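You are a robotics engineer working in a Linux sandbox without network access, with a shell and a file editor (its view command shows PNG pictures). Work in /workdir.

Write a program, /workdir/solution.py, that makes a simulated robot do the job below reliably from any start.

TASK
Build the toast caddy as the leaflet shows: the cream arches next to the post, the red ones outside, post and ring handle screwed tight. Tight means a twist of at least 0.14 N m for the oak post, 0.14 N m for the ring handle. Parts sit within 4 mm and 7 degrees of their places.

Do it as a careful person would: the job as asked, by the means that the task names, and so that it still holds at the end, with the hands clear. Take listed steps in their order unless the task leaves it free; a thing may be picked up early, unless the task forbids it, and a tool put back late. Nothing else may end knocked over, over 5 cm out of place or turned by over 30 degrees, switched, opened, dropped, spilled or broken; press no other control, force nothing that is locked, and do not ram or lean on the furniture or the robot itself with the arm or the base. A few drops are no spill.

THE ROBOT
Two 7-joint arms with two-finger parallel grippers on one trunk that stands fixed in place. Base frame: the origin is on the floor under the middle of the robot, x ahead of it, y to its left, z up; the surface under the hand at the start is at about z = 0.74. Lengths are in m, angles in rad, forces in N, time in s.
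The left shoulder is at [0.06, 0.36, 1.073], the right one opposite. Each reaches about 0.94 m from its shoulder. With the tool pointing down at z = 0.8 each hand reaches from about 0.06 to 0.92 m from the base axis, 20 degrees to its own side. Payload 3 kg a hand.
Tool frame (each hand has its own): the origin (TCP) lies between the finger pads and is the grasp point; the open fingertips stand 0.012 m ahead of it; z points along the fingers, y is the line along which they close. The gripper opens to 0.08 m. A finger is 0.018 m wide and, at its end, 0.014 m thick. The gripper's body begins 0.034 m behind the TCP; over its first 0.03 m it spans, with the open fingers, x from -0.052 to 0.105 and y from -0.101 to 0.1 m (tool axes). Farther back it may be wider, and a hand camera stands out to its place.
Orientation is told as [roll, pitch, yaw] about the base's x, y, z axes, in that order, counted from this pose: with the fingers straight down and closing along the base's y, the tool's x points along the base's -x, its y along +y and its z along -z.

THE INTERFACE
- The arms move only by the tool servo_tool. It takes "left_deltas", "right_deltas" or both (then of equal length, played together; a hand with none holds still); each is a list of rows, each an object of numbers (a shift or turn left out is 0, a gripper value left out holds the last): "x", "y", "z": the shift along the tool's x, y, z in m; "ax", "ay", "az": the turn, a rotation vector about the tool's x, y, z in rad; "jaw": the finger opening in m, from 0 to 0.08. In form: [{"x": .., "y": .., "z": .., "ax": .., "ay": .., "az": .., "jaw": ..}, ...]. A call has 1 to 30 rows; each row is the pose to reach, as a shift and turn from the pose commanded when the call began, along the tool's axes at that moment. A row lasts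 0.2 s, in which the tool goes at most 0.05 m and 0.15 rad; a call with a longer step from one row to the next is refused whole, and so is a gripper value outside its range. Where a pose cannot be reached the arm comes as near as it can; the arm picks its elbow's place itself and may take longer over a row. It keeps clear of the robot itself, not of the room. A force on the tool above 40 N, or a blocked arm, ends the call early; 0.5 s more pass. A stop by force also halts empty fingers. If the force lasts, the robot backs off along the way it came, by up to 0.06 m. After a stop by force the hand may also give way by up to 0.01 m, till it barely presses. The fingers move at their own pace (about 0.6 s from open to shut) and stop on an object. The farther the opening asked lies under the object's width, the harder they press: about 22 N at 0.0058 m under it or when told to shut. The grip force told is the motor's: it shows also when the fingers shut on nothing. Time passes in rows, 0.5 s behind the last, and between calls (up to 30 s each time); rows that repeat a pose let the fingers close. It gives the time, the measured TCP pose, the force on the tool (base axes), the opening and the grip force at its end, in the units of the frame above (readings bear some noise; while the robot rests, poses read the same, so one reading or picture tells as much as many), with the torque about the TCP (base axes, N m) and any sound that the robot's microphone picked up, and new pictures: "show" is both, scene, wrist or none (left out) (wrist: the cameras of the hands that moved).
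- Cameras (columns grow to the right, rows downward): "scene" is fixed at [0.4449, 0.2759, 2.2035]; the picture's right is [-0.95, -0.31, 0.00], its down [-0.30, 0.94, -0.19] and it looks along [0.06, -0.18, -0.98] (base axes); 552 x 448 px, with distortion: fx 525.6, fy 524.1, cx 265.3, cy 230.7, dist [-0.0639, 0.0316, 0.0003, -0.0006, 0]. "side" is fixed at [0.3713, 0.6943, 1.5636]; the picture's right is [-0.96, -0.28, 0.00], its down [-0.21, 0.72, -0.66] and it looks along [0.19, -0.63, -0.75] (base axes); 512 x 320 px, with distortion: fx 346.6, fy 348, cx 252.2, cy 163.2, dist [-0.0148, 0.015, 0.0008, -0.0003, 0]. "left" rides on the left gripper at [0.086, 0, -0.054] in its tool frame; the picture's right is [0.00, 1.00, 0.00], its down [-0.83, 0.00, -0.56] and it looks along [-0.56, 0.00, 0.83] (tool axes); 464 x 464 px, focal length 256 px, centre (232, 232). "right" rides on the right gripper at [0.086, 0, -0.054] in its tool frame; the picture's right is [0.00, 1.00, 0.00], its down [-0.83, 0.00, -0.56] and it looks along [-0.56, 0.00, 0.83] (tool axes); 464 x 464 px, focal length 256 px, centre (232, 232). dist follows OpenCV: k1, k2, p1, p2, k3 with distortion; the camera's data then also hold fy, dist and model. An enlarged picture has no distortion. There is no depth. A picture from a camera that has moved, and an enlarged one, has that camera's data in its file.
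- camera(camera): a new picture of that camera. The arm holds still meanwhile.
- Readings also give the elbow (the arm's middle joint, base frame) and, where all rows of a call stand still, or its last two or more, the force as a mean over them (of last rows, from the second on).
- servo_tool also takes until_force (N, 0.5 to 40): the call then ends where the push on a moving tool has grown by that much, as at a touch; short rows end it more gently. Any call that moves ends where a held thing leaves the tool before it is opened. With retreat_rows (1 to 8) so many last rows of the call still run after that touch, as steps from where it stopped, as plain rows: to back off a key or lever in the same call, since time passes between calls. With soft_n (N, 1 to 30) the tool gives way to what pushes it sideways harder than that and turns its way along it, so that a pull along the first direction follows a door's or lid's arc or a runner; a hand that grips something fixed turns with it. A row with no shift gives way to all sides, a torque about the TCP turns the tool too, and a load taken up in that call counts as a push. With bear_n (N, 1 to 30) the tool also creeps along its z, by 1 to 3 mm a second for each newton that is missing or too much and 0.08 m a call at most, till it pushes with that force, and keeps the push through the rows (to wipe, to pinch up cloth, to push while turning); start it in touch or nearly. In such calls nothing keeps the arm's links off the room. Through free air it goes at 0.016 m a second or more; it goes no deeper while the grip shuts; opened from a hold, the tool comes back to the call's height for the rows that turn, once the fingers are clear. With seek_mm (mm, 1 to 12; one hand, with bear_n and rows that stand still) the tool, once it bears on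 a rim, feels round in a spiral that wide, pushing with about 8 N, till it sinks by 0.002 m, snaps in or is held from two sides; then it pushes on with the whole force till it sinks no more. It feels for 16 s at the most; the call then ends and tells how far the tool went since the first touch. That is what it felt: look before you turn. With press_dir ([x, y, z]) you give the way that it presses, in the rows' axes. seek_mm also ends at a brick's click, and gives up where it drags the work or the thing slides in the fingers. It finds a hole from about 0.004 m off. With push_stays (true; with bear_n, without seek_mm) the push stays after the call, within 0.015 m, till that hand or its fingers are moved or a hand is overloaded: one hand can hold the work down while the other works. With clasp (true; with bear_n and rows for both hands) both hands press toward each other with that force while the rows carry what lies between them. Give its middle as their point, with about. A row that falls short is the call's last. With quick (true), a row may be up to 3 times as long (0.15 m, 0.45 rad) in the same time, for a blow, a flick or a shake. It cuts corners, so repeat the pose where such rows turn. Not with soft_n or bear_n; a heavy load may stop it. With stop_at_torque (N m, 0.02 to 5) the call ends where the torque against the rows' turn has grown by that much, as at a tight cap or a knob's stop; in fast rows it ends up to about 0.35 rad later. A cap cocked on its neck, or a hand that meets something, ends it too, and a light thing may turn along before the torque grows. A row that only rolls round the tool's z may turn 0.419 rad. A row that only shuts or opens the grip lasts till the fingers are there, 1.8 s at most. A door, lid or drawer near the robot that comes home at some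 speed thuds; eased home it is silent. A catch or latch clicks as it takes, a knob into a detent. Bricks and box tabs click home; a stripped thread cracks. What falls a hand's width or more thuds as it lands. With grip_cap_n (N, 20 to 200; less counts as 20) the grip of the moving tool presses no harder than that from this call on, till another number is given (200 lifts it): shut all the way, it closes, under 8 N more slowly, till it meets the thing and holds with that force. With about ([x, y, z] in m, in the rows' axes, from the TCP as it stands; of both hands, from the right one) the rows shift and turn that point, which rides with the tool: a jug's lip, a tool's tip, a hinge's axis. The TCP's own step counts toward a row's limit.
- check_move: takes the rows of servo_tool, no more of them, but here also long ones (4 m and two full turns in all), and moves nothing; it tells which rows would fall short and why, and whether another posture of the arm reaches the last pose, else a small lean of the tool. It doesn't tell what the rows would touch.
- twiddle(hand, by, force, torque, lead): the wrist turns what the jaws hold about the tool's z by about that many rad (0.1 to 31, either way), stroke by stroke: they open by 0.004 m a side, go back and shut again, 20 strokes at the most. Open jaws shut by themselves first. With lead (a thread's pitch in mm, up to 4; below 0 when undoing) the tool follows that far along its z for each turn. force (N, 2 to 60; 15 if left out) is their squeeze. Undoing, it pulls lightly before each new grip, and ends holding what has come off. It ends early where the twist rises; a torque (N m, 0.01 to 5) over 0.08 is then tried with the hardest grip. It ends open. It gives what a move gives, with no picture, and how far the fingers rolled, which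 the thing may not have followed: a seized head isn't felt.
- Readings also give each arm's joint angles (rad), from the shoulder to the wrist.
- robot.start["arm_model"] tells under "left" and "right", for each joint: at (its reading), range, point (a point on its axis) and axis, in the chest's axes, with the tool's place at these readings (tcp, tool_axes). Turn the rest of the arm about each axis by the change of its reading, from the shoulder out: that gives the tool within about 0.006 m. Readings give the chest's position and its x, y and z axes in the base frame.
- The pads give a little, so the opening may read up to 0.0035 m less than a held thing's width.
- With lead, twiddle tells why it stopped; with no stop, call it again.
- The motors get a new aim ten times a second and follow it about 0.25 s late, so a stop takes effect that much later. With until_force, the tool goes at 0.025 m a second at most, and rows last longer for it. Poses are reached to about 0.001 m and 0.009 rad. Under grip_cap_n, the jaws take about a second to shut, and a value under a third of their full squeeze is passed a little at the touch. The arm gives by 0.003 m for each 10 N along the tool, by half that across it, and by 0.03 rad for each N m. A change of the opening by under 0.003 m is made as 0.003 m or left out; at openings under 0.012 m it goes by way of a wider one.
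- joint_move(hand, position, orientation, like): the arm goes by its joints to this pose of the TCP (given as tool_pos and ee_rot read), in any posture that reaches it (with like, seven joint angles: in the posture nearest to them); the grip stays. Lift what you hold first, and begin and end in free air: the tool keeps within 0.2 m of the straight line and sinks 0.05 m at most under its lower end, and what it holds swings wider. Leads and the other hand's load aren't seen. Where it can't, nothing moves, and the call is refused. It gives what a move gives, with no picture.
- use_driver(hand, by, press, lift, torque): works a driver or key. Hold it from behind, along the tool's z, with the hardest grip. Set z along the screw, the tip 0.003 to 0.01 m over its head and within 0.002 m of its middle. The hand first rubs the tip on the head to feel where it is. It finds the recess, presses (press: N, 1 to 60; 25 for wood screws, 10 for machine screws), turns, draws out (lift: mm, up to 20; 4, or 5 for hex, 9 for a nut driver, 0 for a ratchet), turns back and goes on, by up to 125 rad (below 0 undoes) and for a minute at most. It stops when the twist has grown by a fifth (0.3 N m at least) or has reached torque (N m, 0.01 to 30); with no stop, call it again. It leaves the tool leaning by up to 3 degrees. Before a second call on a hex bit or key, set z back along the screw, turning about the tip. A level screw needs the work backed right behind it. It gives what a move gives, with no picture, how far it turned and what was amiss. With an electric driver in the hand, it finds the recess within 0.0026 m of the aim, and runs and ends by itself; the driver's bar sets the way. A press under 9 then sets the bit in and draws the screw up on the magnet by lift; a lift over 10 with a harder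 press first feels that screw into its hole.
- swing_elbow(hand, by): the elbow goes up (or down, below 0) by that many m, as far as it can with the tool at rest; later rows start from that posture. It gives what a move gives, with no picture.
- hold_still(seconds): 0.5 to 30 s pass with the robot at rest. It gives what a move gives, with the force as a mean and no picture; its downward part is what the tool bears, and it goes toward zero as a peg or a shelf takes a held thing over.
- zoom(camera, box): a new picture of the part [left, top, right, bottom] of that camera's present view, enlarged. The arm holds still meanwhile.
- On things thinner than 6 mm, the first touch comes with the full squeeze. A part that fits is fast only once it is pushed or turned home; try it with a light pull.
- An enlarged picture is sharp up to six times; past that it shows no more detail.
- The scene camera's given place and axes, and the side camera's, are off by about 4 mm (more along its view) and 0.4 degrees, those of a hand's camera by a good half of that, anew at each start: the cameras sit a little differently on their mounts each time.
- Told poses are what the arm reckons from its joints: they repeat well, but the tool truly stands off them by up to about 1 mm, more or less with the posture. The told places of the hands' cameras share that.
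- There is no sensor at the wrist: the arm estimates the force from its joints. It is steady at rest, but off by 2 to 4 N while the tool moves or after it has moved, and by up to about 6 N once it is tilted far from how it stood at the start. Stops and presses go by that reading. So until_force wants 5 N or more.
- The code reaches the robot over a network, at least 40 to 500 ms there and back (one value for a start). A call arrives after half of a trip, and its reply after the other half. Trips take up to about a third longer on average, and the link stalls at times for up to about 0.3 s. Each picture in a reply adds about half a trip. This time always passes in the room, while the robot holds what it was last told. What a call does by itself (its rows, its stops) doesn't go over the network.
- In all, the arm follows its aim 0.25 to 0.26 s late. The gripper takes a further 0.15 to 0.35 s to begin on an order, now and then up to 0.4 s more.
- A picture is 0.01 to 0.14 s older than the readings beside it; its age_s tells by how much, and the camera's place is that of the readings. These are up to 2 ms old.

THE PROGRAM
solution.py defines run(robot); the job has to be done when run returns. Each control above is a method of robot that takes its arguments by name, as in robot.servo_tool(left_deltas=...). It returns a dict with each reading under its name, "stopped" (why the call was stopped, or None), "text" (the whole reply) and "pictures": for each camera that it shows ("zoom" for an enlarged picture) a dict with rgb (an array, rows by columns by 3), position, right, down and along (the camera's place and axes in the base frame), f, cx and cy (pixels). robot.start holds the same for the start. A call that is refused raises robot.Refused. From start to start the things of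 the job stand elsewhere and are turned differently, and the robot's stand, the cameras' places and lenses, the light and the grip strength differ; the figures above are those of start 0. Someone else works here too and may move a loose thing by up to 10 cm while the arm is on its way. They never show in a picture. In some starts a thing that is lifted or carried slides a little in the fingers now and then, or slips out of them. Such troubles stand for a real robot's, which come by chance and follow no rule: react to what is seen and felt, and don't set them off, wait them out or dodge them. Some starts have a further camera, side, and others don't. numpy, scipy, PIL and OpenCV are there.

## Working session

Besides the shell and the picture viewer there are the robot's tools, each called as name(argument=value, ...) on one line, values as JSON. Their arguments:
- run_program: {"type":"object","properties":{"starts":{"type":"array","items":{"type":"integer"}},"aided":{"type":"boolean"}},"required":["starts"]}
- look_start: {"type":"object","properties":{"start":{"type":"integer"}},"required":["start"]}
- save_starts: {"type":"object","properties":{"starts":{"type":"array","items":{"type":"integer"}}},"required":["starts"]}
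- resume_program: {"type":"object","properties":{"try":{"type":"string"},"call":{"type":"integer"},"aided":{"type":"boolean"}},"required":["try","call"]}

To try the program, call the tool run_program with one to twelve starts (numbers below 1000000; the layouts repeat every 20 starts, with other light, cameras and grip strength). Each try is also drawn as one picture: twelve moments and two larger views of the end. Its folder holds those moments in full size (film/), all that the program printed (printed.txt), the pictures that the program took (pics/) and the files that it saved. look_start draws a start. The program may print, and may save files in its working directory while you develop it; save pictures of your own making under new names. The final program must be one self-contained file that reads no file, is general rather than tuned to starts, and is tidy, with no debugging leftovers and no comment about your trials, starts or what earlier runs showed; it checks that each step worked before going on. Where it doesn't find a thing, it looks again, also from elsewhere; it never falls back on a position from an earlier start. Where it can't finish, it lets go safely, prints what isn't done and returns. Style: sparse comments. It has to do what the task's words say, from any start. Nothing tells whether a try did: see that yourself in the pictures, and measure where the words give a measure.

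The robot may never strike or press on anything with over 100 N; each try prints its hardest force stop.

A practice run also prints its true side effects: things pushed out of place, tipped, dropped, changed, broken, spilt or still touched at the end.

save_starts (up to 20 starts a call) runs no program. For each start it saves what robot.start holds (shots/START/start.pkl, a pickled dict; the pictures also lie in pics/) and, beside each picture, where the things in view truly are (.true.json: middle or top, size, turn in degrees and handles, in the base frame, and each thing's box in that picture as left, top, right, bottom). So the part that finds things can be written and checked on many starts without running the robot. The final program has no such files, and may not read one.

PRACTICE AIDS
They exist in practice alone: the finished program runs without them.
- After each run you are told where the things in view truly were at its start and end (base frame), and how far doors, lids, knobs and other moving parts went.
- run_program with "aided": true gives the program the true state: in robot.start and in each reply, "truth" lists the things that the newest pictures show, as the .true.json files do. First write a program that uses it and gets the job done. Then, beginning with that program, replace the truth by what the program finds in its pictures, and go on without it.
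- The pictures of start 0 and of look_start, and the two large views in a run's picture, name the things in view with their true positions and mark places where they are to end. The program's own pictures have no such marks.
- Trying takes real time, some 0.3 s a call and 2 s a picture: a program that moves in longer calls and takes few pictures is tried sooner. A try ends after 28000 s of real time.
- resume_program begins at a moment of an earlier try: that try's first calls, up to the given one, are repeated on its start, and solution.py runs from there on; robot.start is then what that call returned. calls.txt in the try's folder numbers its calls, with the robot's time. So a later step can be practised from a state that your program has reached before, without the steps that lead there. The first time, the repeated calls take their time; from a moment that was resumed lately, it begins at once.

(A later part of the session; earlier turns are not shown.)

run_program(starts=[0,21,22,28])

```text
start 0: the program ran to its end; ended at 554 s after 302 calls; force stops 0; side effects: none; picture: runs/012_start0/film.png
truly, at the start (base frame, m): toast caddy base middle [0.606, -0.022, 0.755], turned 12.0 degrees; tall arch middle [0.537, 0.334, 0.795], turned -90.0 degrees; tall arch middle [0.537, 0.264, 0.795], turned -90.0 degrees; low arch middle [0.537, 0.369, 0.785], turned -90.0 degrees; low arch middle [0.537, 0.299, 0.785], turned -90.0 degrees; tall arch middle [0.517, -0.287, 0.795], turned -88.0 degrees; tall arch middle [0.518, -0.322, 0.795], turned -88.0 degrees; low arch middle [0.516, -0.252, 0.785], turned -88.0 degrees; low arch middle [0.52, -0.357, 0.785], turned -88.0 degrees; crumb tray middle [0.683, 0.172, 0.747], turned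 -29.0 degrees; butter pot middle [0.716, 0.437, 0.768], turned -101.0 degrees; crumb tray middle [0.635, -0.213, 0.755], turned 123.0 degrees; jam pot middle [0.71, -0.362, 0.768], turned -88.0 degrees; oak post middle [0.647, 0.412, 0.81], turned -90.0 degrees; ring handle middle [0.664, -0.439, 0.752], turned 178.0 degrees; teal drying board middle [0.594, -0.322, 0.753], turned -88.0 degrees
truly, at the end (base frame, m): toast caddy base middle [0.616, -0.012, 0.755], turned 9.0 degrees; tall arch middle [0.537, 0.334, 0.795], turned -90.0 degrees; tall arch middle [0.537, 0.264, 0.795], turned -90.0 degrees; low arch middle [0.537, 0.369, 0.785], turned -90.0 degrees; low arch middle [0.537, 0.299, 0.785], turned -90.0 degrees; tall arch middle [0.517, -0.287, 0.795], turned -88.0 degrees; tall arch middle [0.518, -0.322, 0.795], turned -88.0 degrees; low arch middle [0.516, -0.252, 0.785], turned -88.0 degrees; low arch middle [0.52, -0.357, 0.785], turned -88.0 degrees; crumb tray middle [0.683, 0.172, 0.747], turned -29.0 degrees; butter pot middle [0.716, 0.437, 0.768], turned -101.0 degrees; crumb tray middle [0.635, -0.213, 0.755], turned 123.0 degrees; jam pot middle [0.71, -0.362, 0.768], turned -88.0 degrees; oak post middle [0.616, -0.012, 0.82], turned 66.0 degrees; ring handle middle [0.616, -0.012, 0.903], turned -150.0 degrees; teal drying board middle [0.594, -0.322, 0.753], turned -88.0 degrees
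the base is out of sight; looking again
the ring handle slipped out of the fingers; looking again
no ring handle in sight that can be picked up; looking again
no ring handle in sight that can be picked up; looking again
no ring handle in sight that can be picked up; looking again
no ring handle in sight that can be picked up; looking again
no ring handle in sight that can be picked up; looking again
Not done: the ring handle could not be fitted

start 21: the program ran to its end; ended at 601 s after 294 calls; force stops 0; side effects: none; picture: runs/012_start21/film.png
truly, at the start (base frame, m): toast caddy base middle [0.552, -0.03, 0.755], turned 107.0 degrees; tall arch middle [0.47, 0.302, 0.795], turned -92.0 degrees; tall arch middle [0.467, 0.232, 0.795], turned -92.0 degrees; low arch middle [0.472, 0.337, 0.785], turned -92.0 degrees; low arch middle [0.469, 0.267, 0.785], turned -92.0 degrees; tall arch middle [0.47, -0.337, 0.795], turned -90.0 degrees; tall arch middle [0.47, -0.372, 0.795], turned -90.0 degrees; low arch middle [0.47, -0.302, 0.785], turned -90.0 degrees; low arch middle [0.47, -0.407, 0.785], turned -90.0 degrees; crumb tray middle [0.664, 0.301, 0.755], turned -20.0 degrees; butter pot middle [0.402, 0.387, 0.768], turned -171.0 degrees; crumb tray middle [0.634, -0.332, 0.755], turned -111.0 degrees; jam pot middle [0.66, -0.42, 0.768], turned -90.0 degrees; oak post middle [0.583, 0.375, 0.81], turned -92.0 degrees; ring handle middle [0.638, -0.491, 0.754], turned -33.0 degrees; teal drying board middle [0.545, -0.375, 0.753], turned -90.0 degrees
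truly, at the end (base frame, m): toast caddy base middle [0.494, 0.057, 0.766], turned 121.0 degrees; tall arch middle [0.47, 0.302, 0.795], turned -93.0 degrees; tall arch middle [0.466, 0.235, 0.795], turned -93.0 degrees; low arch middle [0.471, 0.337, 0.785], turned -93.0 degrees; low arch middle [0.468, 0.267, 0.785], turned -93.0 degrees; tall arch middle [0.47, -0.337, 0.795], turned -90.0 degrees; tall arch middle [0.47, -0.372, 0.795], turned -90.0 degrees; low arch middle [0.47, -0.302, 0.785], turned -90.0 degrees; low arch middle [0.47, -0.407, 0.785], turned -90.0 degrees; crumb tray middle [0.664, 0.301, 0.755], turned -21.0 degrees; butter pot middle [0.401, 0.388, 0.768], turned -171.0 degrees; crumb tray middle [0.634, -0.332, 0.755], turned -111.0 degrees; jam pot middle [0.66, -0.42, 0.768], turned -90.0 degrees; oak post middle [0.497, 0.053, 0.831], turned -150.0 degrees; ring handle middle [0.499, 0.048, 0.914], turned -31.0 degrees; teal drying board middle [0.545, -0.375, 0.753], turned -90.0 degrees
the ring handle slipped out of the fingers; looking again
no ring handle in sight that can be picked up; looking again
no ring handle in sight that can be picked up; looking again
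no ring handle in sight that can be picked up; looking again
no ring handle in sight that can be picked up; looking again
no ring handle in sight that can be picked up; looking again
Not done: the ring handle could not be fitted

start 22: the program ran to its end; ended at 508 s after 289 calls; force stops 0; side effects: none; picture: runs/012_start22/film.png
truly, at the start (base frame, m): toast caddy base middle [0.644, 0.06, 0.755], turned -103.0 degrees; tall arch middle [0.525, 0.386, 0.795], turned -85.0 degrees; tall arch middle [0.532, 0.316, 0.795], turned -85.0 degrees; low arch middle [0.522, 0.421, 0.785], turned -85.0 degrees; low arch middle [0.528, 0.351, 0.785], turned -85.0 degrees; tall arch middle [0.52, -0.237, 0.795], turned -90.0 degrees; tall arch middle [0.52, -0.272, 0.795], turned -90.0 degrees; low arch middle [0.52, -0.202, 0.785], turned -90.0 degrees; low arch middle [0.52, -0.307, 0.785], turned -90.0 degrees; crumb tray middle [0.659, 0.357, 0.755], turned -85.0 degrees; butter pot middle [0.756, 0.353, 0.768], turned 19.0 degrees; crumb tray middle [0.658, -0.214, 0.755], turned -151.0 degrees; jam pot middle [0.71, -0.32, 0.768], turned -90.0 degrees; oak post middle [0.627, 0.474, 0.81], turned -85.0 degrees; ring handle middle [0.61, -0.358, 0.757], turned -111.0 degrees; teal drying board middle [0.595, -0.275, 0.753], turned -90.0 degrees
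truly, at the end (base frame, m): toast caddy base middle [0.643, 0.061, 0.755], turned -108.0 degrees; tall arch middle [0.525, 0.386, 0.795], turned -85.0 degrees; tall arch middle [0.532, 0.316, 0.795], turned -85.0 degrees; low arch middle [0.522, 0.421, 0.785], turned -85.0 degrees; low arch middle [0.528, 0.351, 0.785], turned -85.0 degrees; tall arch middle [0.519, -0.246, 0.795], turned -93.0 degrees; tall arch middle [0.517, -0.281, 0.795], turned -93.0 degrees; low arch middle [0.521, -0.211, 0.785], turned -93.0 degrees; low arch middle [0.516, -0.316, 0.785], turned -93.0 degrees; crumb tray middle [0.659, 0.357, 0.755], turned -85.0 degrees; butter pot middle [0.756, 0.353, 0.768], turned 19.0 degrees; crumb tray middle [0.658, -0.229, 0.755], turned -153.0 degrees; jam pot middle [0.705, -0.339, 0.768], turned -93.0 degrees; oak post middle [0.643, 0.061, 0.82], turned -127.0 degrees; ring handle middle [0.602, -0.374, 0.757], turned -102.0 degrees; teal drying board middle [0.599, 0.396, 0.753], turned -85.0 degrees
the fingers did not close on the ring handle; looking again
the fingers did not close on the ring handle; looking again
the fingers did not close on the ring handle; looking again
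the fingers did not close on the ring handle; looking again
the fingers did not close on the ring handle; looking again
the fingers did not close on the ring handle; looking again
Not done: the ring handle could not be fitted

start 28: the program ran to its end; ended at 674 s after 317 calls; force stops 0; side effects: none; picture: runs/012_start28/film.png
truly, at the start (base frame, m): toast caddy base middle [0.48, -0.1, 0.755], turned -90.0 degrees; tall arch middle [0.365, 0.21, 0.795], turned -85.0 degrees; tall arch middle [0.372, 0.14, 0.795], turned -85.0 degrees; low arch middle [0.362, 0.245, 0.785], turned -85.0 degrees; low arch middle [0.368, 0.175, 0.785], turned -85.0 degrees; tall arch middle [0.364, -0.376, 0.795], turned -89.0 degrees; tall arch middle [0.365, -0.411, 0.795], turned -89.0 degrees; low arch middle [0.363, -0.341, 0.785], turned -89.0 degrees; low arch middle [0.365, -0.446, 0.785], turned -89.0 degrees; crumb tray middle [0.567, 0.21, 0.755], turned 166.0 degrees; butter pot middle [0.59, 0.134, 0.768], turned 7.0 degrees; crumb tray middle [0.537, -0.348, 0.755], turned 0.0 degrees; jam pot middle [0.556, -0.456, 0.768], turned -89.0 degrees; oak post middle [0.468, 0.297, 0.81], turned -85.0 degrees; ring handle middle [0.341, -0.529, 0.752], turned 173.0 degrees; teal drying board middle [0.44, -0.413, 0.753], turned -89.0 degrees
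truly, at the end (base frame, m): toast caddy base middle [0.476, -0.085, 0.755], turned -94.0 degrees; tall arch middle [0.365, 0.21, 0.795], turned -85.0 degrees; tall arch middle [0.372, 0.14, 0.795], turned -85.0 degrees; low arch middle [0.362, 0.245, 0.785], turned -85.0 degrees; low arch middle [0.368, 0.175, 0.785], turned -85.0 degrees; tall arch middle [0.364, -0.376, 0.795], turned -89.0 degrees; tall arch middle [0.365, -0.411, 0.795], turned -89.0 degrees; low arch middle [0.363, -0.341, 0.785], turned -89.0 degrees; low arch middle [0.365, -0.446, 0.785], turned -89.0 degrees; crumb tray middle [0.567, 0.21, 0.755], turned 166.0 degrees; butter pot middle [0.59, 0.134, 0.768], turned 7.0 degrees; crumb tray middle [0.537, -0.348, 0.755], turned 0.0 degrees; jam pot middle [0.556, -0.456, 0.768], turned -89.0 degrees; oak post middle [0.476, -0.085, 0.82], turned 72.0 degrees; ring handle middle [0.476, -0.085, 0.903], turned -73.0 degrees; teal drying board middle [0.44, -0.413, 0.753], turned -89.0 degrees
the ring handle slipped out of the fingers; looking again
no ring handle in sight that can be picked up; looking again
no ring handle in sight that can be picked up; looking again
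no ring handle in sight that can be picked up; looking again
no ring handle in sight that can be picked up; looking again
no ring handle in sight that can be picked up; looking again
Not done: the ring handle could not be fitted
```

```bash
cd /workdir/runs; for s in 0 21 22 28; do echo == $s; cut -c1-170 012_start$s/log.txt | grep -v -e stock -e anchor -e calibr -e 'find base' -e ' see ' -e chose -e ' grip '| head -42; done
```

```text
== 0
14 t79 base [0.00 0.00 0.00] 2.53e-15 0
16 t79 PRINT the base is out of sight; looking again
17 t88 base [-0.22 0.11 -0.10] 0.168 0.836
20 t93 held 0.622 slid [0.4 1.8 1.5] [8.1 -5.2 -0.2] at [0.8 2.0 39.0] [7.0 -2.5 -8.2] #18 #19
21 t98 lowered -2.0 [-0.0 -0.1 4.1] [0.52 0.28 0.85] True
22 t99 variant 1
23 t162 REPLY twiddle fingers rolled: 16.493 strokes: 7
24 t180 16.6:-0.07/-1 16.7:0.04/3 16.8:0.15/2 16.9:0.04/3 17.0:0.04/2 17.1:-0.08/4 17.2:-0.14/3 17.3:0.08/4 17.4:-0.02/1 17.5:0.03/3 0.0243
25 t190 17.6:0.05/2 17.7:-0.05/2 17.8:0.03/3 17.9:-0.07/3 18.0:0.09/4 18.1:-0.09/6 18.2:0.02/4 18.3:0.01/4 18.4:0.19/3 18.5:0.21/4 0.024
26 t201 18.6:0.17/6 18.7:0.19/5 18.8:0.32/4 18.9:0.17/4 19.0:0.23/5 19.1:0.18/3 19.2:0.16/5 19.3:0.36/4 19.4:0.32/2 19.5:0.35/5 0.0246
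27 t211 19.6:0.32/3 19.7:0.03/4 19.8:0.40/5 19.9:0.28/3 20.0:0.40/4 20.1:0.27/2 20.2:0.22/2 20.3:0.41/5 20.4:0.34/3 20.5:0.20/5 0.0246
28 t221 20.6:0.26/3 20.7:0.19/4 20.8:0.14/3 20.9:0.27/4 21.0:0.38/4 21.1:0.31/4 21.2:0.18/3 21.3:0.08/5 21.4:0.29/6 21.5:0.28/2 0.0243
29 t221 base [-1.3 2.3 0.0] -4.4 0.791
30 t221 end [-0.3 0.4 17.4] [3.0 -1.4 1492.7]
33 t226 check 0.559 [-0.11 -0.11 0.30] [0.2 2.8 1.5] #28 #29
41 t272 base [-0.19 0.32 0.14] -0.089 0.853
44 t278 held 0.83 slid [0.47 0.33 0.02] [-39.8 -8.7 4.1] at [1.0 -0.2 39.6] [-35.3 -5.2 6.6] #35 #36
45 t282 lowered -2.0 [0.4 -0.3 5.3] [-5.4 -2.2 -3.5] True
46 t284 variant 1
47 t289 stroke 2.7 914.3 [-1.1 0.5 1.3] -0.09 0.0489
48 t303 stroke 5.9 913.1 [-3.0 1.5 2.7] -0.02 0.0489
49 t317 stroke 9.0 912.1 [1.0 -0.8 -1.5] -0.14 0.0489
50 t331 stroke 12.1 911.3 [1.3 -4.6 0.8] 0.06 0.0489
51 t345 stroke 15.3 911.0 [1.1 -2.6 -0.6] 0 0.0489
52 t356 stroke 16.5 910.6 [0.80 -1.00 -0.10] -0.18 0.0489
53 t366 16.6:0.04/0 16.7:-0.08/0 16.8:-0.06/-0 16.9:-0.09/-0 17.0:-0.02/1 17.1:0.06/3 17.2:0.07/1 17.3:-0.09/2 17.4:-0.01/2 17.5:-0.01/2 0.0489
54 t376 17.6:0.06/4 17.7:0.09/2 17.8:-0.03/2 17.9:-0.04/4 18.0:0.06/2 18.1:0.11/2 18.2:-0.09/4 18.3:0.17/3 18.4:0.07/4 18.5:0.00/2 0.0489
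55 t392 REPLY servo_tool stopped in row 2 (left hand): the held thing left the tool; the commanded pose is now the measured one
56 t392 PRINT the ring handle slipped out of the fingers; looking again
57 t414 base [-5.3 5.4 0.2] 1.2 0.281
66 t414 PRINT no ring handle in sight that can be picked up; looking again
67 t444 base [0.11 -0.13 0.18] -0.0063 0.75
75 t444 PRINT no ring handle in sight that can be picked up; looking again
76 t472 base [0.16 0.21 -0.53] -0.00781 0.78
84 t472 PRINT no ring handle in sight that can be picked up; looking again
85 t499 base [-0.15 -0.23 0.79] 0.0167 0.799
93 t499 PRINT no ring handle in sight that can be picked up; looking again
94 t527 base [-0.14 0.13 -0.31] -0.0441 0.729
102 t527 PRINT no ring handle in sight that can be picked up; looking again
103 t554 base [-0.59 0.39 0.62] 0.0771 0.709
111 t554 PRINT Not done: the ring handle could not be fitted
== 21
14 t93 base [-0.54 0.90 -0.58] 0.063 0.663
17 t98 held 0.819 slid [0.3 -0.0 1.7] [0.3 -6.2 -0.5] at [0.4 0.2 40.3] [-4.2 -8.9 -6.5] #17 #18
18 t103 lowered -2.0 [0.3 0.7 5.4] [2.4 -0.8 2.4] True
19 t104 variant 1
20 t167 REPLY twiddle fingers rolled: 16.493 strokes: 6
21 t188 16.6:-0.05/1 16.7:-0.02/1 16.8:0.04/-1 16.9:0.00/1 17.0:-0.04/0 17.1:-0.05/0 17.2:-0.04/1 17.3:-0.06/2 17.4:-0.01/3 17.5:0.09/2 0.0245
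22 t199 17.6:0.11/3 17.7:0.06/2 17.8:0.13/2 17.9:0.06/4 18.0:0.07/2 18.1:-0.04/4 18.2:-0.01/4 18.3:0.03/1 18.4:0.02/3 18.5:0.15/3 0.0245
23 t211 18.6:0.27/-0 18.7:0.29/5 18.8:0.28/2 18.9:0.35/4 19.0:0.45/2 19.1:0.58/7 19.2:0.46/5 19.3:0.39/2 19.4:0.27/5 19.5:0.26/5 0.0239
24 t222 19.6:0.62/2 19.7:0.54/4 19.8:0.57/4 19.9:0.41/5 20.0:0.21/4 20.1:0.53/7 20.2:0.63/5 20.3:0.48/4 20.4:0.44/4 20.5:0.41/3 0.0243
25 t233 base [1.2 1.5 0.3] 0.212 0.179
27 t233 end [2.0 1.6 18.6] [1.7 13.6 554.3]
30 t242 check 0.649 [0.22 0.07 0.25] [-0.9 -5.1 1.9] #26 #27
38 t305 base [0.18 0.23 0.31] -0.0135 0.882
41 t310 held 0.925 slid [-0.78 0.39 0.12] [2.0 10.8 -7.6] at [-1.4 -0.8 39.0] [1.1 16.4 -4.7] #33 #34
42 t315 lowered -2.0 [-0.2 -0.3 5.1] [-1.7 -5.7 3.4] True
43 t317 variant 1
44 t325 stroke 4.4 909.9 [-2.7 2.0 0.0] 0.03 0.049
45 t340 stroke 7.6 910.0 [-1.5 2.1 0.3] 0.09 0.049
46 t356 stroke 10.8 909.1 [-1.8 1.2 -0.4] 0.09 0.049
47 t371 stroke 13.9 908.6 [-1.8 2.1 -0.6] -0.01 0.049
48 t385 stroke 16.5 908.9 [-0.9 1.9 -0.2] 0.02 0.0491
49 t405 16.6:0.04/-0 16.7:0.10/-1 16.8:0.05/-1 16.9:0.00/1 17.0:0.01/-2 17.1:-0.01/2 17.2:0.04/2 17.3:0.12/-1 17.4:0.03/-1 17.5:0.00/-1 0.049
50 t417 17.6:-0.06/1 17.7:0.01/-1 17.8:0.02/-0 17.9:0.02/0 18.0:0.02/1 18.1:-0.02/2 18.2:0.09/2 18.3:0.02/2 18.4:0.08/1 18.5:0.24/1 0.049
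51 t424 REPLY servo_tool stopped in row 2 (left hand): the held thing left the tool; the commanded pose is now the measured one
52 t424 PRINT the ring handle slipped out of the fingers; looking again
53 t455 base [-1.7 -1.8 -0.0] 1.5 0.0652
62 t455 PRINT no ring handle in sight that can be picked up; looking again
63 t487 base [-0.3 1.1 0.5] -0.161 0.566
71 t487 PRINT no ring handle in sight that can be picked up; looking again
72 t516 base [1.0 -0.9 0.2] -0.274 0.538
80 t516 PRINT no ring handle in sight that can be picked up; looking again
81 t546 base [-0.60 0.48 0.76] 0.107 0.554
89 t546 PRINT no ring handle in sight that can be picked up; looking again
90 t574 base [0.17 -0.26 0.48] 0.0809 0.555
98 t574 PRINT no ring handle in sight that can be picked up; looking again
99 t600 base [-0.6 -0.6 1.5] 0.229 0.539
107 t600 PRINT Not done: the ring handle could not be fitted
== 22
14 t80 base [-0.4 1.2 -0.1] 0.0913 0.918
17 t84 held 0.709 slid [-0.5 0.7 1.5] [-2.0 3.1 -0.6] at [0.8 1.0 40.0] [1.1 -3.3 2.5] #17 #18
18 t90 lowered -2.0 [0.2 -0.7 4.4] [-7.3 -1.9 1.5] True
19 t91 variant 0
20 t95 stroke 1.7 861.8 [-0.3 1.6 -0.8] 0.05 0.0245
21 t111 stroke 5.8 863.3 [-0.30 0.80 0.40] 0.05 0.0238
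22 t128 stroke 10.2 861.6 [-0.30 0.60 -0.70] 0.09 0.0247
23 t144 stroke 14.6 861.9 [-1.1 1.0 -0.5] 0.06 0.0241
24 t157 stroke 16.5 861.4 [-3.5 2.2 0.7] 0.01 0.0243
25 t167 16.6:0.09/-1 16.7:0.01/-0 16.8:-0.06/2 16.9:0.05/2 17.0:-0.07/2 17.1:0.03/3 17.2:0.16/3 17.3:0.05/3 17.4:0.02/3 17.5:-0.09/2 0.0243
26 t178 17.6:-0.02/4 17.7:-0.05/3 17.8:-0.06/3 17.9:0.07/3 18.0:0.14/3 18.1:-0.05/3 18.2:-0.02/5 18.3:-0.01/5 18.4:-0.12/5 18.5:0.07/3 0.0243
27 t198 18.6:0.10/4 18.7:0.14/5 18.8:0.19/3 18.9:0.12/4 19.0:0.33/3 19.1:0.46/3 19.2:0.34/2 19.3:0.51/4 19.4:0.60/3 19.5:0.43/3 0.0247
28 t208 19.6:0.34/3 19.7:0.43/3 19.8:0.47/4 19.9:0.26/2 20.0:0.30/2 20.1:0.33/2 20.2:0.34/2 20.3:0.23/3 20.4:0.52/3 20.5:0.51/3 0.0245
29 t218 20.6:0.43/2 20.7:0.13/3 20.8:0.08/5 20.9:0.43/3 21.0:0.48/2 21.1:0.35/1 21.2:0.39/2 21.3:0.25/3 21.4:0.48/5 21.5:0.48/2 0.0243
30 t218 base [-1.6 0.5 0.4] -4.9 0.785
31 t218 end [-0.3 -1.4 17.2] [1.9 3.6 595.3]
34 t224 check 0.665 [-0.40 -0.20 0.55] [-1.1 2.0 -0.2] #31 #32
39 t244 PRINT the fingers did not close on the ring handle; looking again
40 t266 base [0.77 0.03 -0.27] -0.0979 0.836
52 t291 PRINT the fingers did not close on the ring handle; looking again
53 t313 base [-0.26 0.32 -0.70] 0.151 0.846
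65 t340 PRINT the fingers did not close on the ring handle; looking again
66 t362 base [-0.31 -0.63 0.73] -0.0121 0.837
78 t388 PRINT the fingers did not close on the ring handle; looking again
79 t407 base [0.20 0.16 -0.55] -0.126 0.858
91 t435 PRINT the fingers did not close on the ring handle; looking again
92 t457 base [0.34 0.39 -0.62] 0.0848 0.85
104 t486 PRINT the fingers did not close on the ring handle; looking again
105 t508 base [-0.52 -0.17 -0.38] 0.0308 0.834
113 t508 PRINT Not done: the ring handle could not be fitted
== 28
14 t108 base [-0.09 -0.88 -0.06] -0.228 0.896
17 t114 held 0.756 slid [1.6 -1.7 1.6] [-12.0 -1.7 -0.4] at [1.0 -1.1 39.5] [-10.0 3.5 -4.8] #17 #18
18 t120 lowered -2.0 [-1.1 0.4 4.7] [-3.1 7.1 -2.8] True
19 t122 variant 0
20 t128 stroke 2.6 863.2 [1.8 -0.1 -0.6] -0.04 0.0244
21 t146 stroke 6.9 863.1 [-2.6 -0.6 0.2] -0.13 0.0241
22 t165 stroke 11.2 862.8 [-1.0 -2.4 1.1] -0.05 0.0246
23 t184 stroke 15.6 862.4 [-1.9 0.2 4.0] 0.09 0.0238
24 t196 stroke 16.5 861.8 [-0.80 -0.80 0.70] -0.11 0.0244
25 t210 16.6:-0.10/0 16.7:-0.07/-0 16.8:-0.09/1 16.9:-0.24/0 17.0:-0.11/1 17.1:0.00/-1 17.2:-0.13/-0 17.3:0.07/2 17.4:-0.09/3 17.5:0.09/3 0.0244
26 t224 17.6:-0.24/4 17.7:0.02/4 17.8:-0.11/3 17.9:-0.14/2 18.0:-0.05/3 18.1:0.01/4 18.2:0.02/3 18.3:-0.07/5 18.4:0.07/4 18.5:0.03/3 0.0244
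27 t238 18.6:0.10/3 18.7:0.09/4 18.8:0.19/5 18.9:0.21/6 19.0:0.11/4 19.1:0.40/5 19.2:0.35/6 19.3:0.23/3 19.4:0.40/7 19.5:0.27/6 0.0241
28 t263 19.6:0.27/2 19.7:0.57/7 19.8:0.12/3 19.9:0.35/6 20.0:0.27/3 20.1:0.24/6 20.2:0.14/-1 20.3:0.08/1 20.4:0.61/0 20.5:0.36/2 0.0244
29 t277 20.6:0.24/1 20.7:0.34/2 20.8:0.20/3 20.9:0.33/4 21.0:0.35/3 21.1:0.33/4 21.2:0.34/4 21.3:0.28/4 21.4:0.07/3 21.5:0.30/2 0.0241
30 t277 base [-1.4 2.7 0.1] -4.3 0.803
31 t277 end [-0.1 0.7 18.3] [-1.5 5.2 586.4]
34 t285 check 0.631 [0.74 0.09 0.40] [-2.2 -6.3 10.9] #31 #32
42 t338 base [-0.09 -0.02 -0.01] 0.0344 0.895
45 t346 held 0.894 slid [2.9 -1.7 0.9] [-49.4 -16.7 8.5] at [2.7 -3.3 39.4] [-48.6 -15.3 10.3] #38 #39
46 t352 lowered -2.0 [0.7 0.2 4.2] [-3.5 2.6 5.7] True
47 t355 variant 0
48 t364 stroke 4.3 911.7 [0.8 1.1 0.0] 0.11 0.049
49 t380 stroke 7.5 912.7 [-5.6 -1.3 3.2] 0.01 0.049
50 t396 stroke 10.6 911.0 [-3.7 -1.1 0.8] -0.03 0.049
51 t413 stroke 13.7 910.8 [-1.00 0.10 -0.70] 0.01 0.049
52 t428 stroke 16.5 910.3 [-3.3 -0.4 2.3] -0.2 0.049
53 t452 16.6:-0.10/0 16.7:-0.19/-0 16.8:-0.04/1 16.9:-0.14/1 17.0:-0.16/1 17.1:0.02/0 17.2:-0.03/0 17.3:-0.18/0 17.4:-0.09/0 17.5:-0.06/2 0.049
54 t466 17.6:-0.16/3 17.7:0.04/3 17.8:-0.04/2 17.9:0.01/2 18.0:0.07/3 18.1:0.07/5 18.2:0.02/3 18.3:-0.20/4 18.4:-0.25/2 18.5:0.09/3 0.049
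55 t475 REPLY servo_tool stopped in row 2 (left hand): the held thing left the tool; the commanded pose is now the measured one
56 t475 PRINT the ring handle slipped out of the fingers; looking again
57 t507 base [-5.4 -3.5 0.3] 0.663 0.261
66 t507 PRINT no ring handle in sight that can be picked up; looking again
67 t541 base [0.57 -0.08 -0.47] -0.0396 0.826
75 t541 PRINT no ring handle in sight that can be picked up; looking again
76 t574 base [-0.47 -0.19 -0.37] -0.00955 0.815
84 t574 PRINT no ring handle in sight that can be picked up; looking again
85 t608 base [0.38 -0.00 0.68] 0.0183 0.832
93 t608 PRINT no ring handle in sight that can be picked up; looking again
94 t640 base [-0.40 0.13 -0.13] 0.0124 0.816
102 t640 PRINT no ring handle in sight that can be picked up; looking again
103 t674 base [0.20 -0.02 -0.53] -0.101 0.844
111 t674 PRINT Not done: the ring handle could not be fitted
```

```bash
cd /workdir; ls dev runs; wc -l dev/*.py; cat dev/build.sh
```

```text
dev:
ba.py
basic.py
build.sh
cal005.pkl
calib.py
col.py
collect.py
data.py
dbg.py
e1.py
e2.py
e3.py
e4.py
e5.py
e6.py
exp.py
geo1.py
geo2.py
m.png
m2.png
mont.py
off.py
p1.py
p2.py
p3.py
p4.py
scenes0.png
scenes1.png
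sk.py
t_base.py
t_chk.py
t_close.py
t_find.py
t_shape.py
truth.py

runs:
002_start0
003_start0
004_start0
005_start20
005_start21
005_start22
005_start23
005_start24
005_start25
005_start26
005_start27
005_start28
005_start29
006_start0
007_start0
008_start0
009_start0
009_start21
010_start0
011_start0
011_start21
012_start0
012_start21
012_start22
012_start28
    43 dev/ba.py
    31 dev/basic.py
    21 dev/calib.py
    40 dev/col.py
    21 dev/collect.py
     7 dev/data.py
    39 dev/dbg.py
    23 dev/e1.py
    27 dev/e2.py
    58 dev/e3.py
    24 dev/e4.py
    12 dev/e5.py
    35 dev/e6.py
    35 dev/exp.py
    31 dev/geo1.py
    21 dev/geo2.py
    12 dev/mont.py
    32 dev/off.py
   226 dev/p1.py
   534 dev/p2.py
   111 dev/p3.py
   463 dev/p4.py
     1 dev/sk.py
    27 dev/t_base.py
    15 dev/t_chk.py
    24 dev/t_close.py
    30 dev/t_find.py
    30 dev/t_shape.py
    14 dev/truth.py
  1987 total
#!/bin/bash
cd /workdir/dev
if [ "$1" = final ]; then cat p1.py p2.py p3.py p4.py | grep -v '#D$' > ../solution.py
else cat p1.py p2.py p3.py p4.py dbg.py "$@" > ../solution.py; fi
python -c "
import time; t=time.time(); exec(open('/workdir/solution.py').read()); __import__('sys').stdout.write('ok\n')"
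```

```bash
cd /workdir/dev; cat p1.py
```

```text
"""Builds the toast caddy: post, crumb trays, cream arches, red arches, pots, ring handle."""
from collections import namedtuple

import cv2
import numpy as np
from scipy.optimize import least_squares
from scipy.spatial.transform import Rotation

TABLE = 0.740
UP = np.array([0.0, 0.0, 1.0])


class Trouble(Exception):
    """A step did not work."""


# ---------------------------------------------------------------- geometry

def turn(vector):
    return Rotation.from_rotvec(vector).as_matrix()


def rotvec(R):
    return Rotation.from_matrix(R).as_rotvec()


def pose(p=(0, 0, 0), R=None):
    T = np.eye(4)
    T[:3, 3] = p
    if R is not None:
        T[:3, :3] = R
    return T


def shift(x=0.0, y=0.0, z=0.0):
    return pose((x, y, z))


def rx(a):
    return pose(R=turn([a, 0, 0]))


def ry(a):
    return pose(R=turn([0, a, 0]))


def rz(a):
    return pose(R=turn([0, 0, a]))


def inv(T):
    return pose(-T[:3, :3].T @ T[:3, 3], T[:3, :3].T)


def apply(T, points):
    return np.asarray(points) @ T[:3, :3].T + T[:3, 3]


def unit(v):
    return v / np.maximum(np.linalg.norm(v, axis=-1, keepdims=True), 1e-12)


def yaw_of(T):
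    return np.arctan2(T[1, 0], T[0, 0])


def gap(A, B):
    return np.linalg.norm(A[:3, 3] - B[:3, 3]), np.linalg.norm(rotvec(A[:3, :3].T @ B[:3, :3]))


def swing(a, b):
    """Rotation vector of the shortest turn from direction a to direction b."""
    axis = np.cross(a, b)
    return unit(axis) * np.arctan2(np.linalg.norm(axis), a @ b)


DOWN = ry(np.pi)
LENS = pose((0.0856, 0, -0.0547), np.array([[0, -0.827, -0.562], [1, 0, 0], [0, -0.562, 0.827]]))


def tool_down(p, yaw=0.0, pitch=0.0):
    return pose(p) @ rz(yaw) @ ry(pitch) @ DOWN


def looking_at(point, distance, yaw=0.0, pitch=0.0):
    """Tool pose that has the point in the middle of the hand's picture."""
    T = tool_down((0, 0, 0), yaw, pitch)
    return pose(point - apply(T @ LENS, [0, 0, distance])) @ T


# ---------------------------------------------------------------- arms

class Arm:
    def __init__(self, job, name):
        self.job, self.robot, self.name = job, job.robot, name
        self.side = 1 if name == "left" else -1
        start = self.robot.start
        model = start["arm_model"][name]
        chest = pose(start["chest position"], np.array(start["chest axes"]).T)
        self.q0 = np.array(model["at"])
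        self.limits = np.array(model["range"])
        self.points = apply(chest, model["point"])
        self.axes = np.array(model["axis"]) @ chest[:3, :3].T
        self.tcp0 = chest @ pose(model["tcp"], np.array(model["tool_axes"]).T)
        self.mount, self.cast = np.zeros(6), np.zeros(2)
        self.home = tool_down((0.42, 0.42 * self.side, 1.08))
        self.load = self.grip = self.grasp = None

    def read(self, what):
        return np.array(self.job.state[f"{self.name}_{what}"])

    @property
    def tool(self):
        R = Rotation.from_euler("xyz", self.read("ee_rot")).as_matrix()
        return pose(self.read("tool_pos"), R) @ DOWN

    @property
    def width(self):
        return float(self.read("gripper_width"))

    @property
    def joints(self):
        return self.read("joint angles")

    def forward(self, q):
        T, points, axes = np.eye(4), [], []
        turns = turn(self.axes * (q - self.q0)[:, None])
        for point, axis, R in zip(self.points, self.axes, turns):
            points.append(apply(T, point))
            axes.append(T[:3, :3] @ axis)
            T = T @ pose(point - R @ point, R)
        return T @ self.tcp0, np.array(points), np.array(axes)

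    def solve(self, goal):
        """Joint angles with the elbow up, and how far they are from the arm's limits."""
        q = self.q0.copy()
        q[[2, 4]] = 0
        reach = goal[:2, 3] - self.points[0, :2]
        q[0] = np.arctan2(reach[1], reach[0]) * self.axes[0, 2]
        T, _, axes = self.forward(q)
        upright = turn(swing(T[:3, 2], goal[:3, 2])) @ T[:3, :3]
        q[6] += rotvec(goal[:3, :3] @ upright.T) @ goal[:3, 2] * np.sign(axes[6] @ T[:3, 2])
        for _ in range(25):
            T, points, axes = self.forward(q)
            error = np.r_[goal[:3, 3] - T[:3, 3], 0.3 * rotvec(goal[:3, :3] @ T[:3, :3].T)]
            if np.linalg.norm(error) < 5e-4:
                break
            J = np.r_[np.cross(axes, T[:3, 3] - points).T, 0.3 * axes.T] * [1, 1, 0.4, 1, 1, 1, 1]
            step = J.T @ np.linalg.solve(J @ J.T + 1e-4 * np.eye(6), error) * [1, 1, 0.4, 1, 1, 1, 1]
            q += step * min(1, 0.5 / np.abs(step).max())
        else:
            return q, -1.0
        middle = self.limits[6].mean()
        q[6] = middle + (q[6] - middle + np.pi) % (2 * np.pi) - np.pi
        margin = np.minimum(q - self.limits[:, 0], self.limits[:, 1] - q)
        margin[3] -= 0.35
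        return q, margin.min()

    def path(self, goals, speed=1.0):
        """Poses of single rows through the goals; the wrist rolls the way its joint allows."""
        T, wrist, poses = self.tool, self.joints[6], []
        for goal in goals:
            lean = swing(T[:3, 2], goal[:3, 2])
            roll = rotvec((turn(lean) @ T[:3, :3]).T @ goal[:3, :3])[2]
            move = goal[:3, 3] - T[:3, 3]
            if abs(roll) > 0.3 or np.linalg.norm(move[:2]) > 0.1:
                end = self.solve(goal)[0][6]
                sense = np.sign(self.axes[6] @ self.tcp0[:3, 2])
                roll += 2 * np.pi * np.round((sense * (end - wrist) - roll) / (2 * np.pi))
                wrist = end
            angle = np.hypot(np.linalg.norm(lean), roll)
            count = int(np.ceil(max(np.linalg.norm(move) / 0.048, angle / 0.14, 1e-3) / speed))
            for s in np.arange(1, count + 1) / count:
                poses.append(pose(T[:3, 3] + s * move, turn(s * lean) @ T[:3, :3]) @ rz(s * roll))
            T = goal
        return poses

    def spheres(self, T, q):
        """Centres and radii of spheres that enclose the hand and the arm."""
        links = self.forward(q)[1]
        hand = [(0, y, -0.07) for y in (-0.07, 0, 0.07)] + [(0, -0.03, -0.01), (0, 0.03, -0.01), (0.08, 0, -0.06)]
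        centres = np.r_[np.linspace(links[1], links[3], 4), np.linspace(links[3], links[5], 7),
                        np.linspace(links[5], apply(T, [0, 0, -0.14]), 3), apply(T, hand)]
        return centres, np.r_[[0.07] * 14, [0.045] * 3, [0.03] * 3]

    def rows(self, origin, poses, jaw=None):
        rows, last = [], np.zeros(3)
        for T in poses:
            D = inv(origin) @ T
            r = rotvec(D[:3, :3])
            last = min(r, r - 2 * np.pi * unit(r), key=lambda v: np.linalg.norm(v - last))
            rows.append(dict(zip(("x", "y", "z", "ax", "ay", "az"), map(float, np.r_[D[:3, 3], last]))))
            if jaw is not None:
                rows[-1]["jaw"] = float(np.clip(jaw, 0, 0.08))
        return rows

    def reaches(self, *goals):
        poses = self.path(goals)
        rows = self.rows(self.tool, poses[::-(len(poses) // 12 + 1)][::-1])
        try:
            return "short" not in self.robot.check_move(**{self.name + "_deltas": rows})["text"]
        except self.robot.Refused:
            return False

    def play(self, poses, jaw=None, **options):
        """Runs the rows; false if they were stopped early."""
        origin, stopped = self.tool, None
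        for k in range(0, len(poses), 30):
            rows = self.rows(origin, poses[k:k + 30], jaw)
            stopped = self.job.call("servo_tool", **{self.name + "_deltas": rows}, **options)["stopped"]
            origin = poses[k:k + 30][-1]
            if stopped:
                break
        if self.load and self.width < min(0.5 * self.grasp.width + 0.01, self.grasp.width - 0.002):
            name, self.load.T, self.load = self.load.kind.name, self.tool @ self.grip, None
            raise Trouble(f"the {name} slipped out of the fingers")
        return not stopped

    def go(self, *goals, jaw=None, speed=1.0, **options):
        return self.play(self.path(goals, speed), jaw, **options)

    def jaw(self, width):
        self.play([self.tool], width)
        return self.width
```

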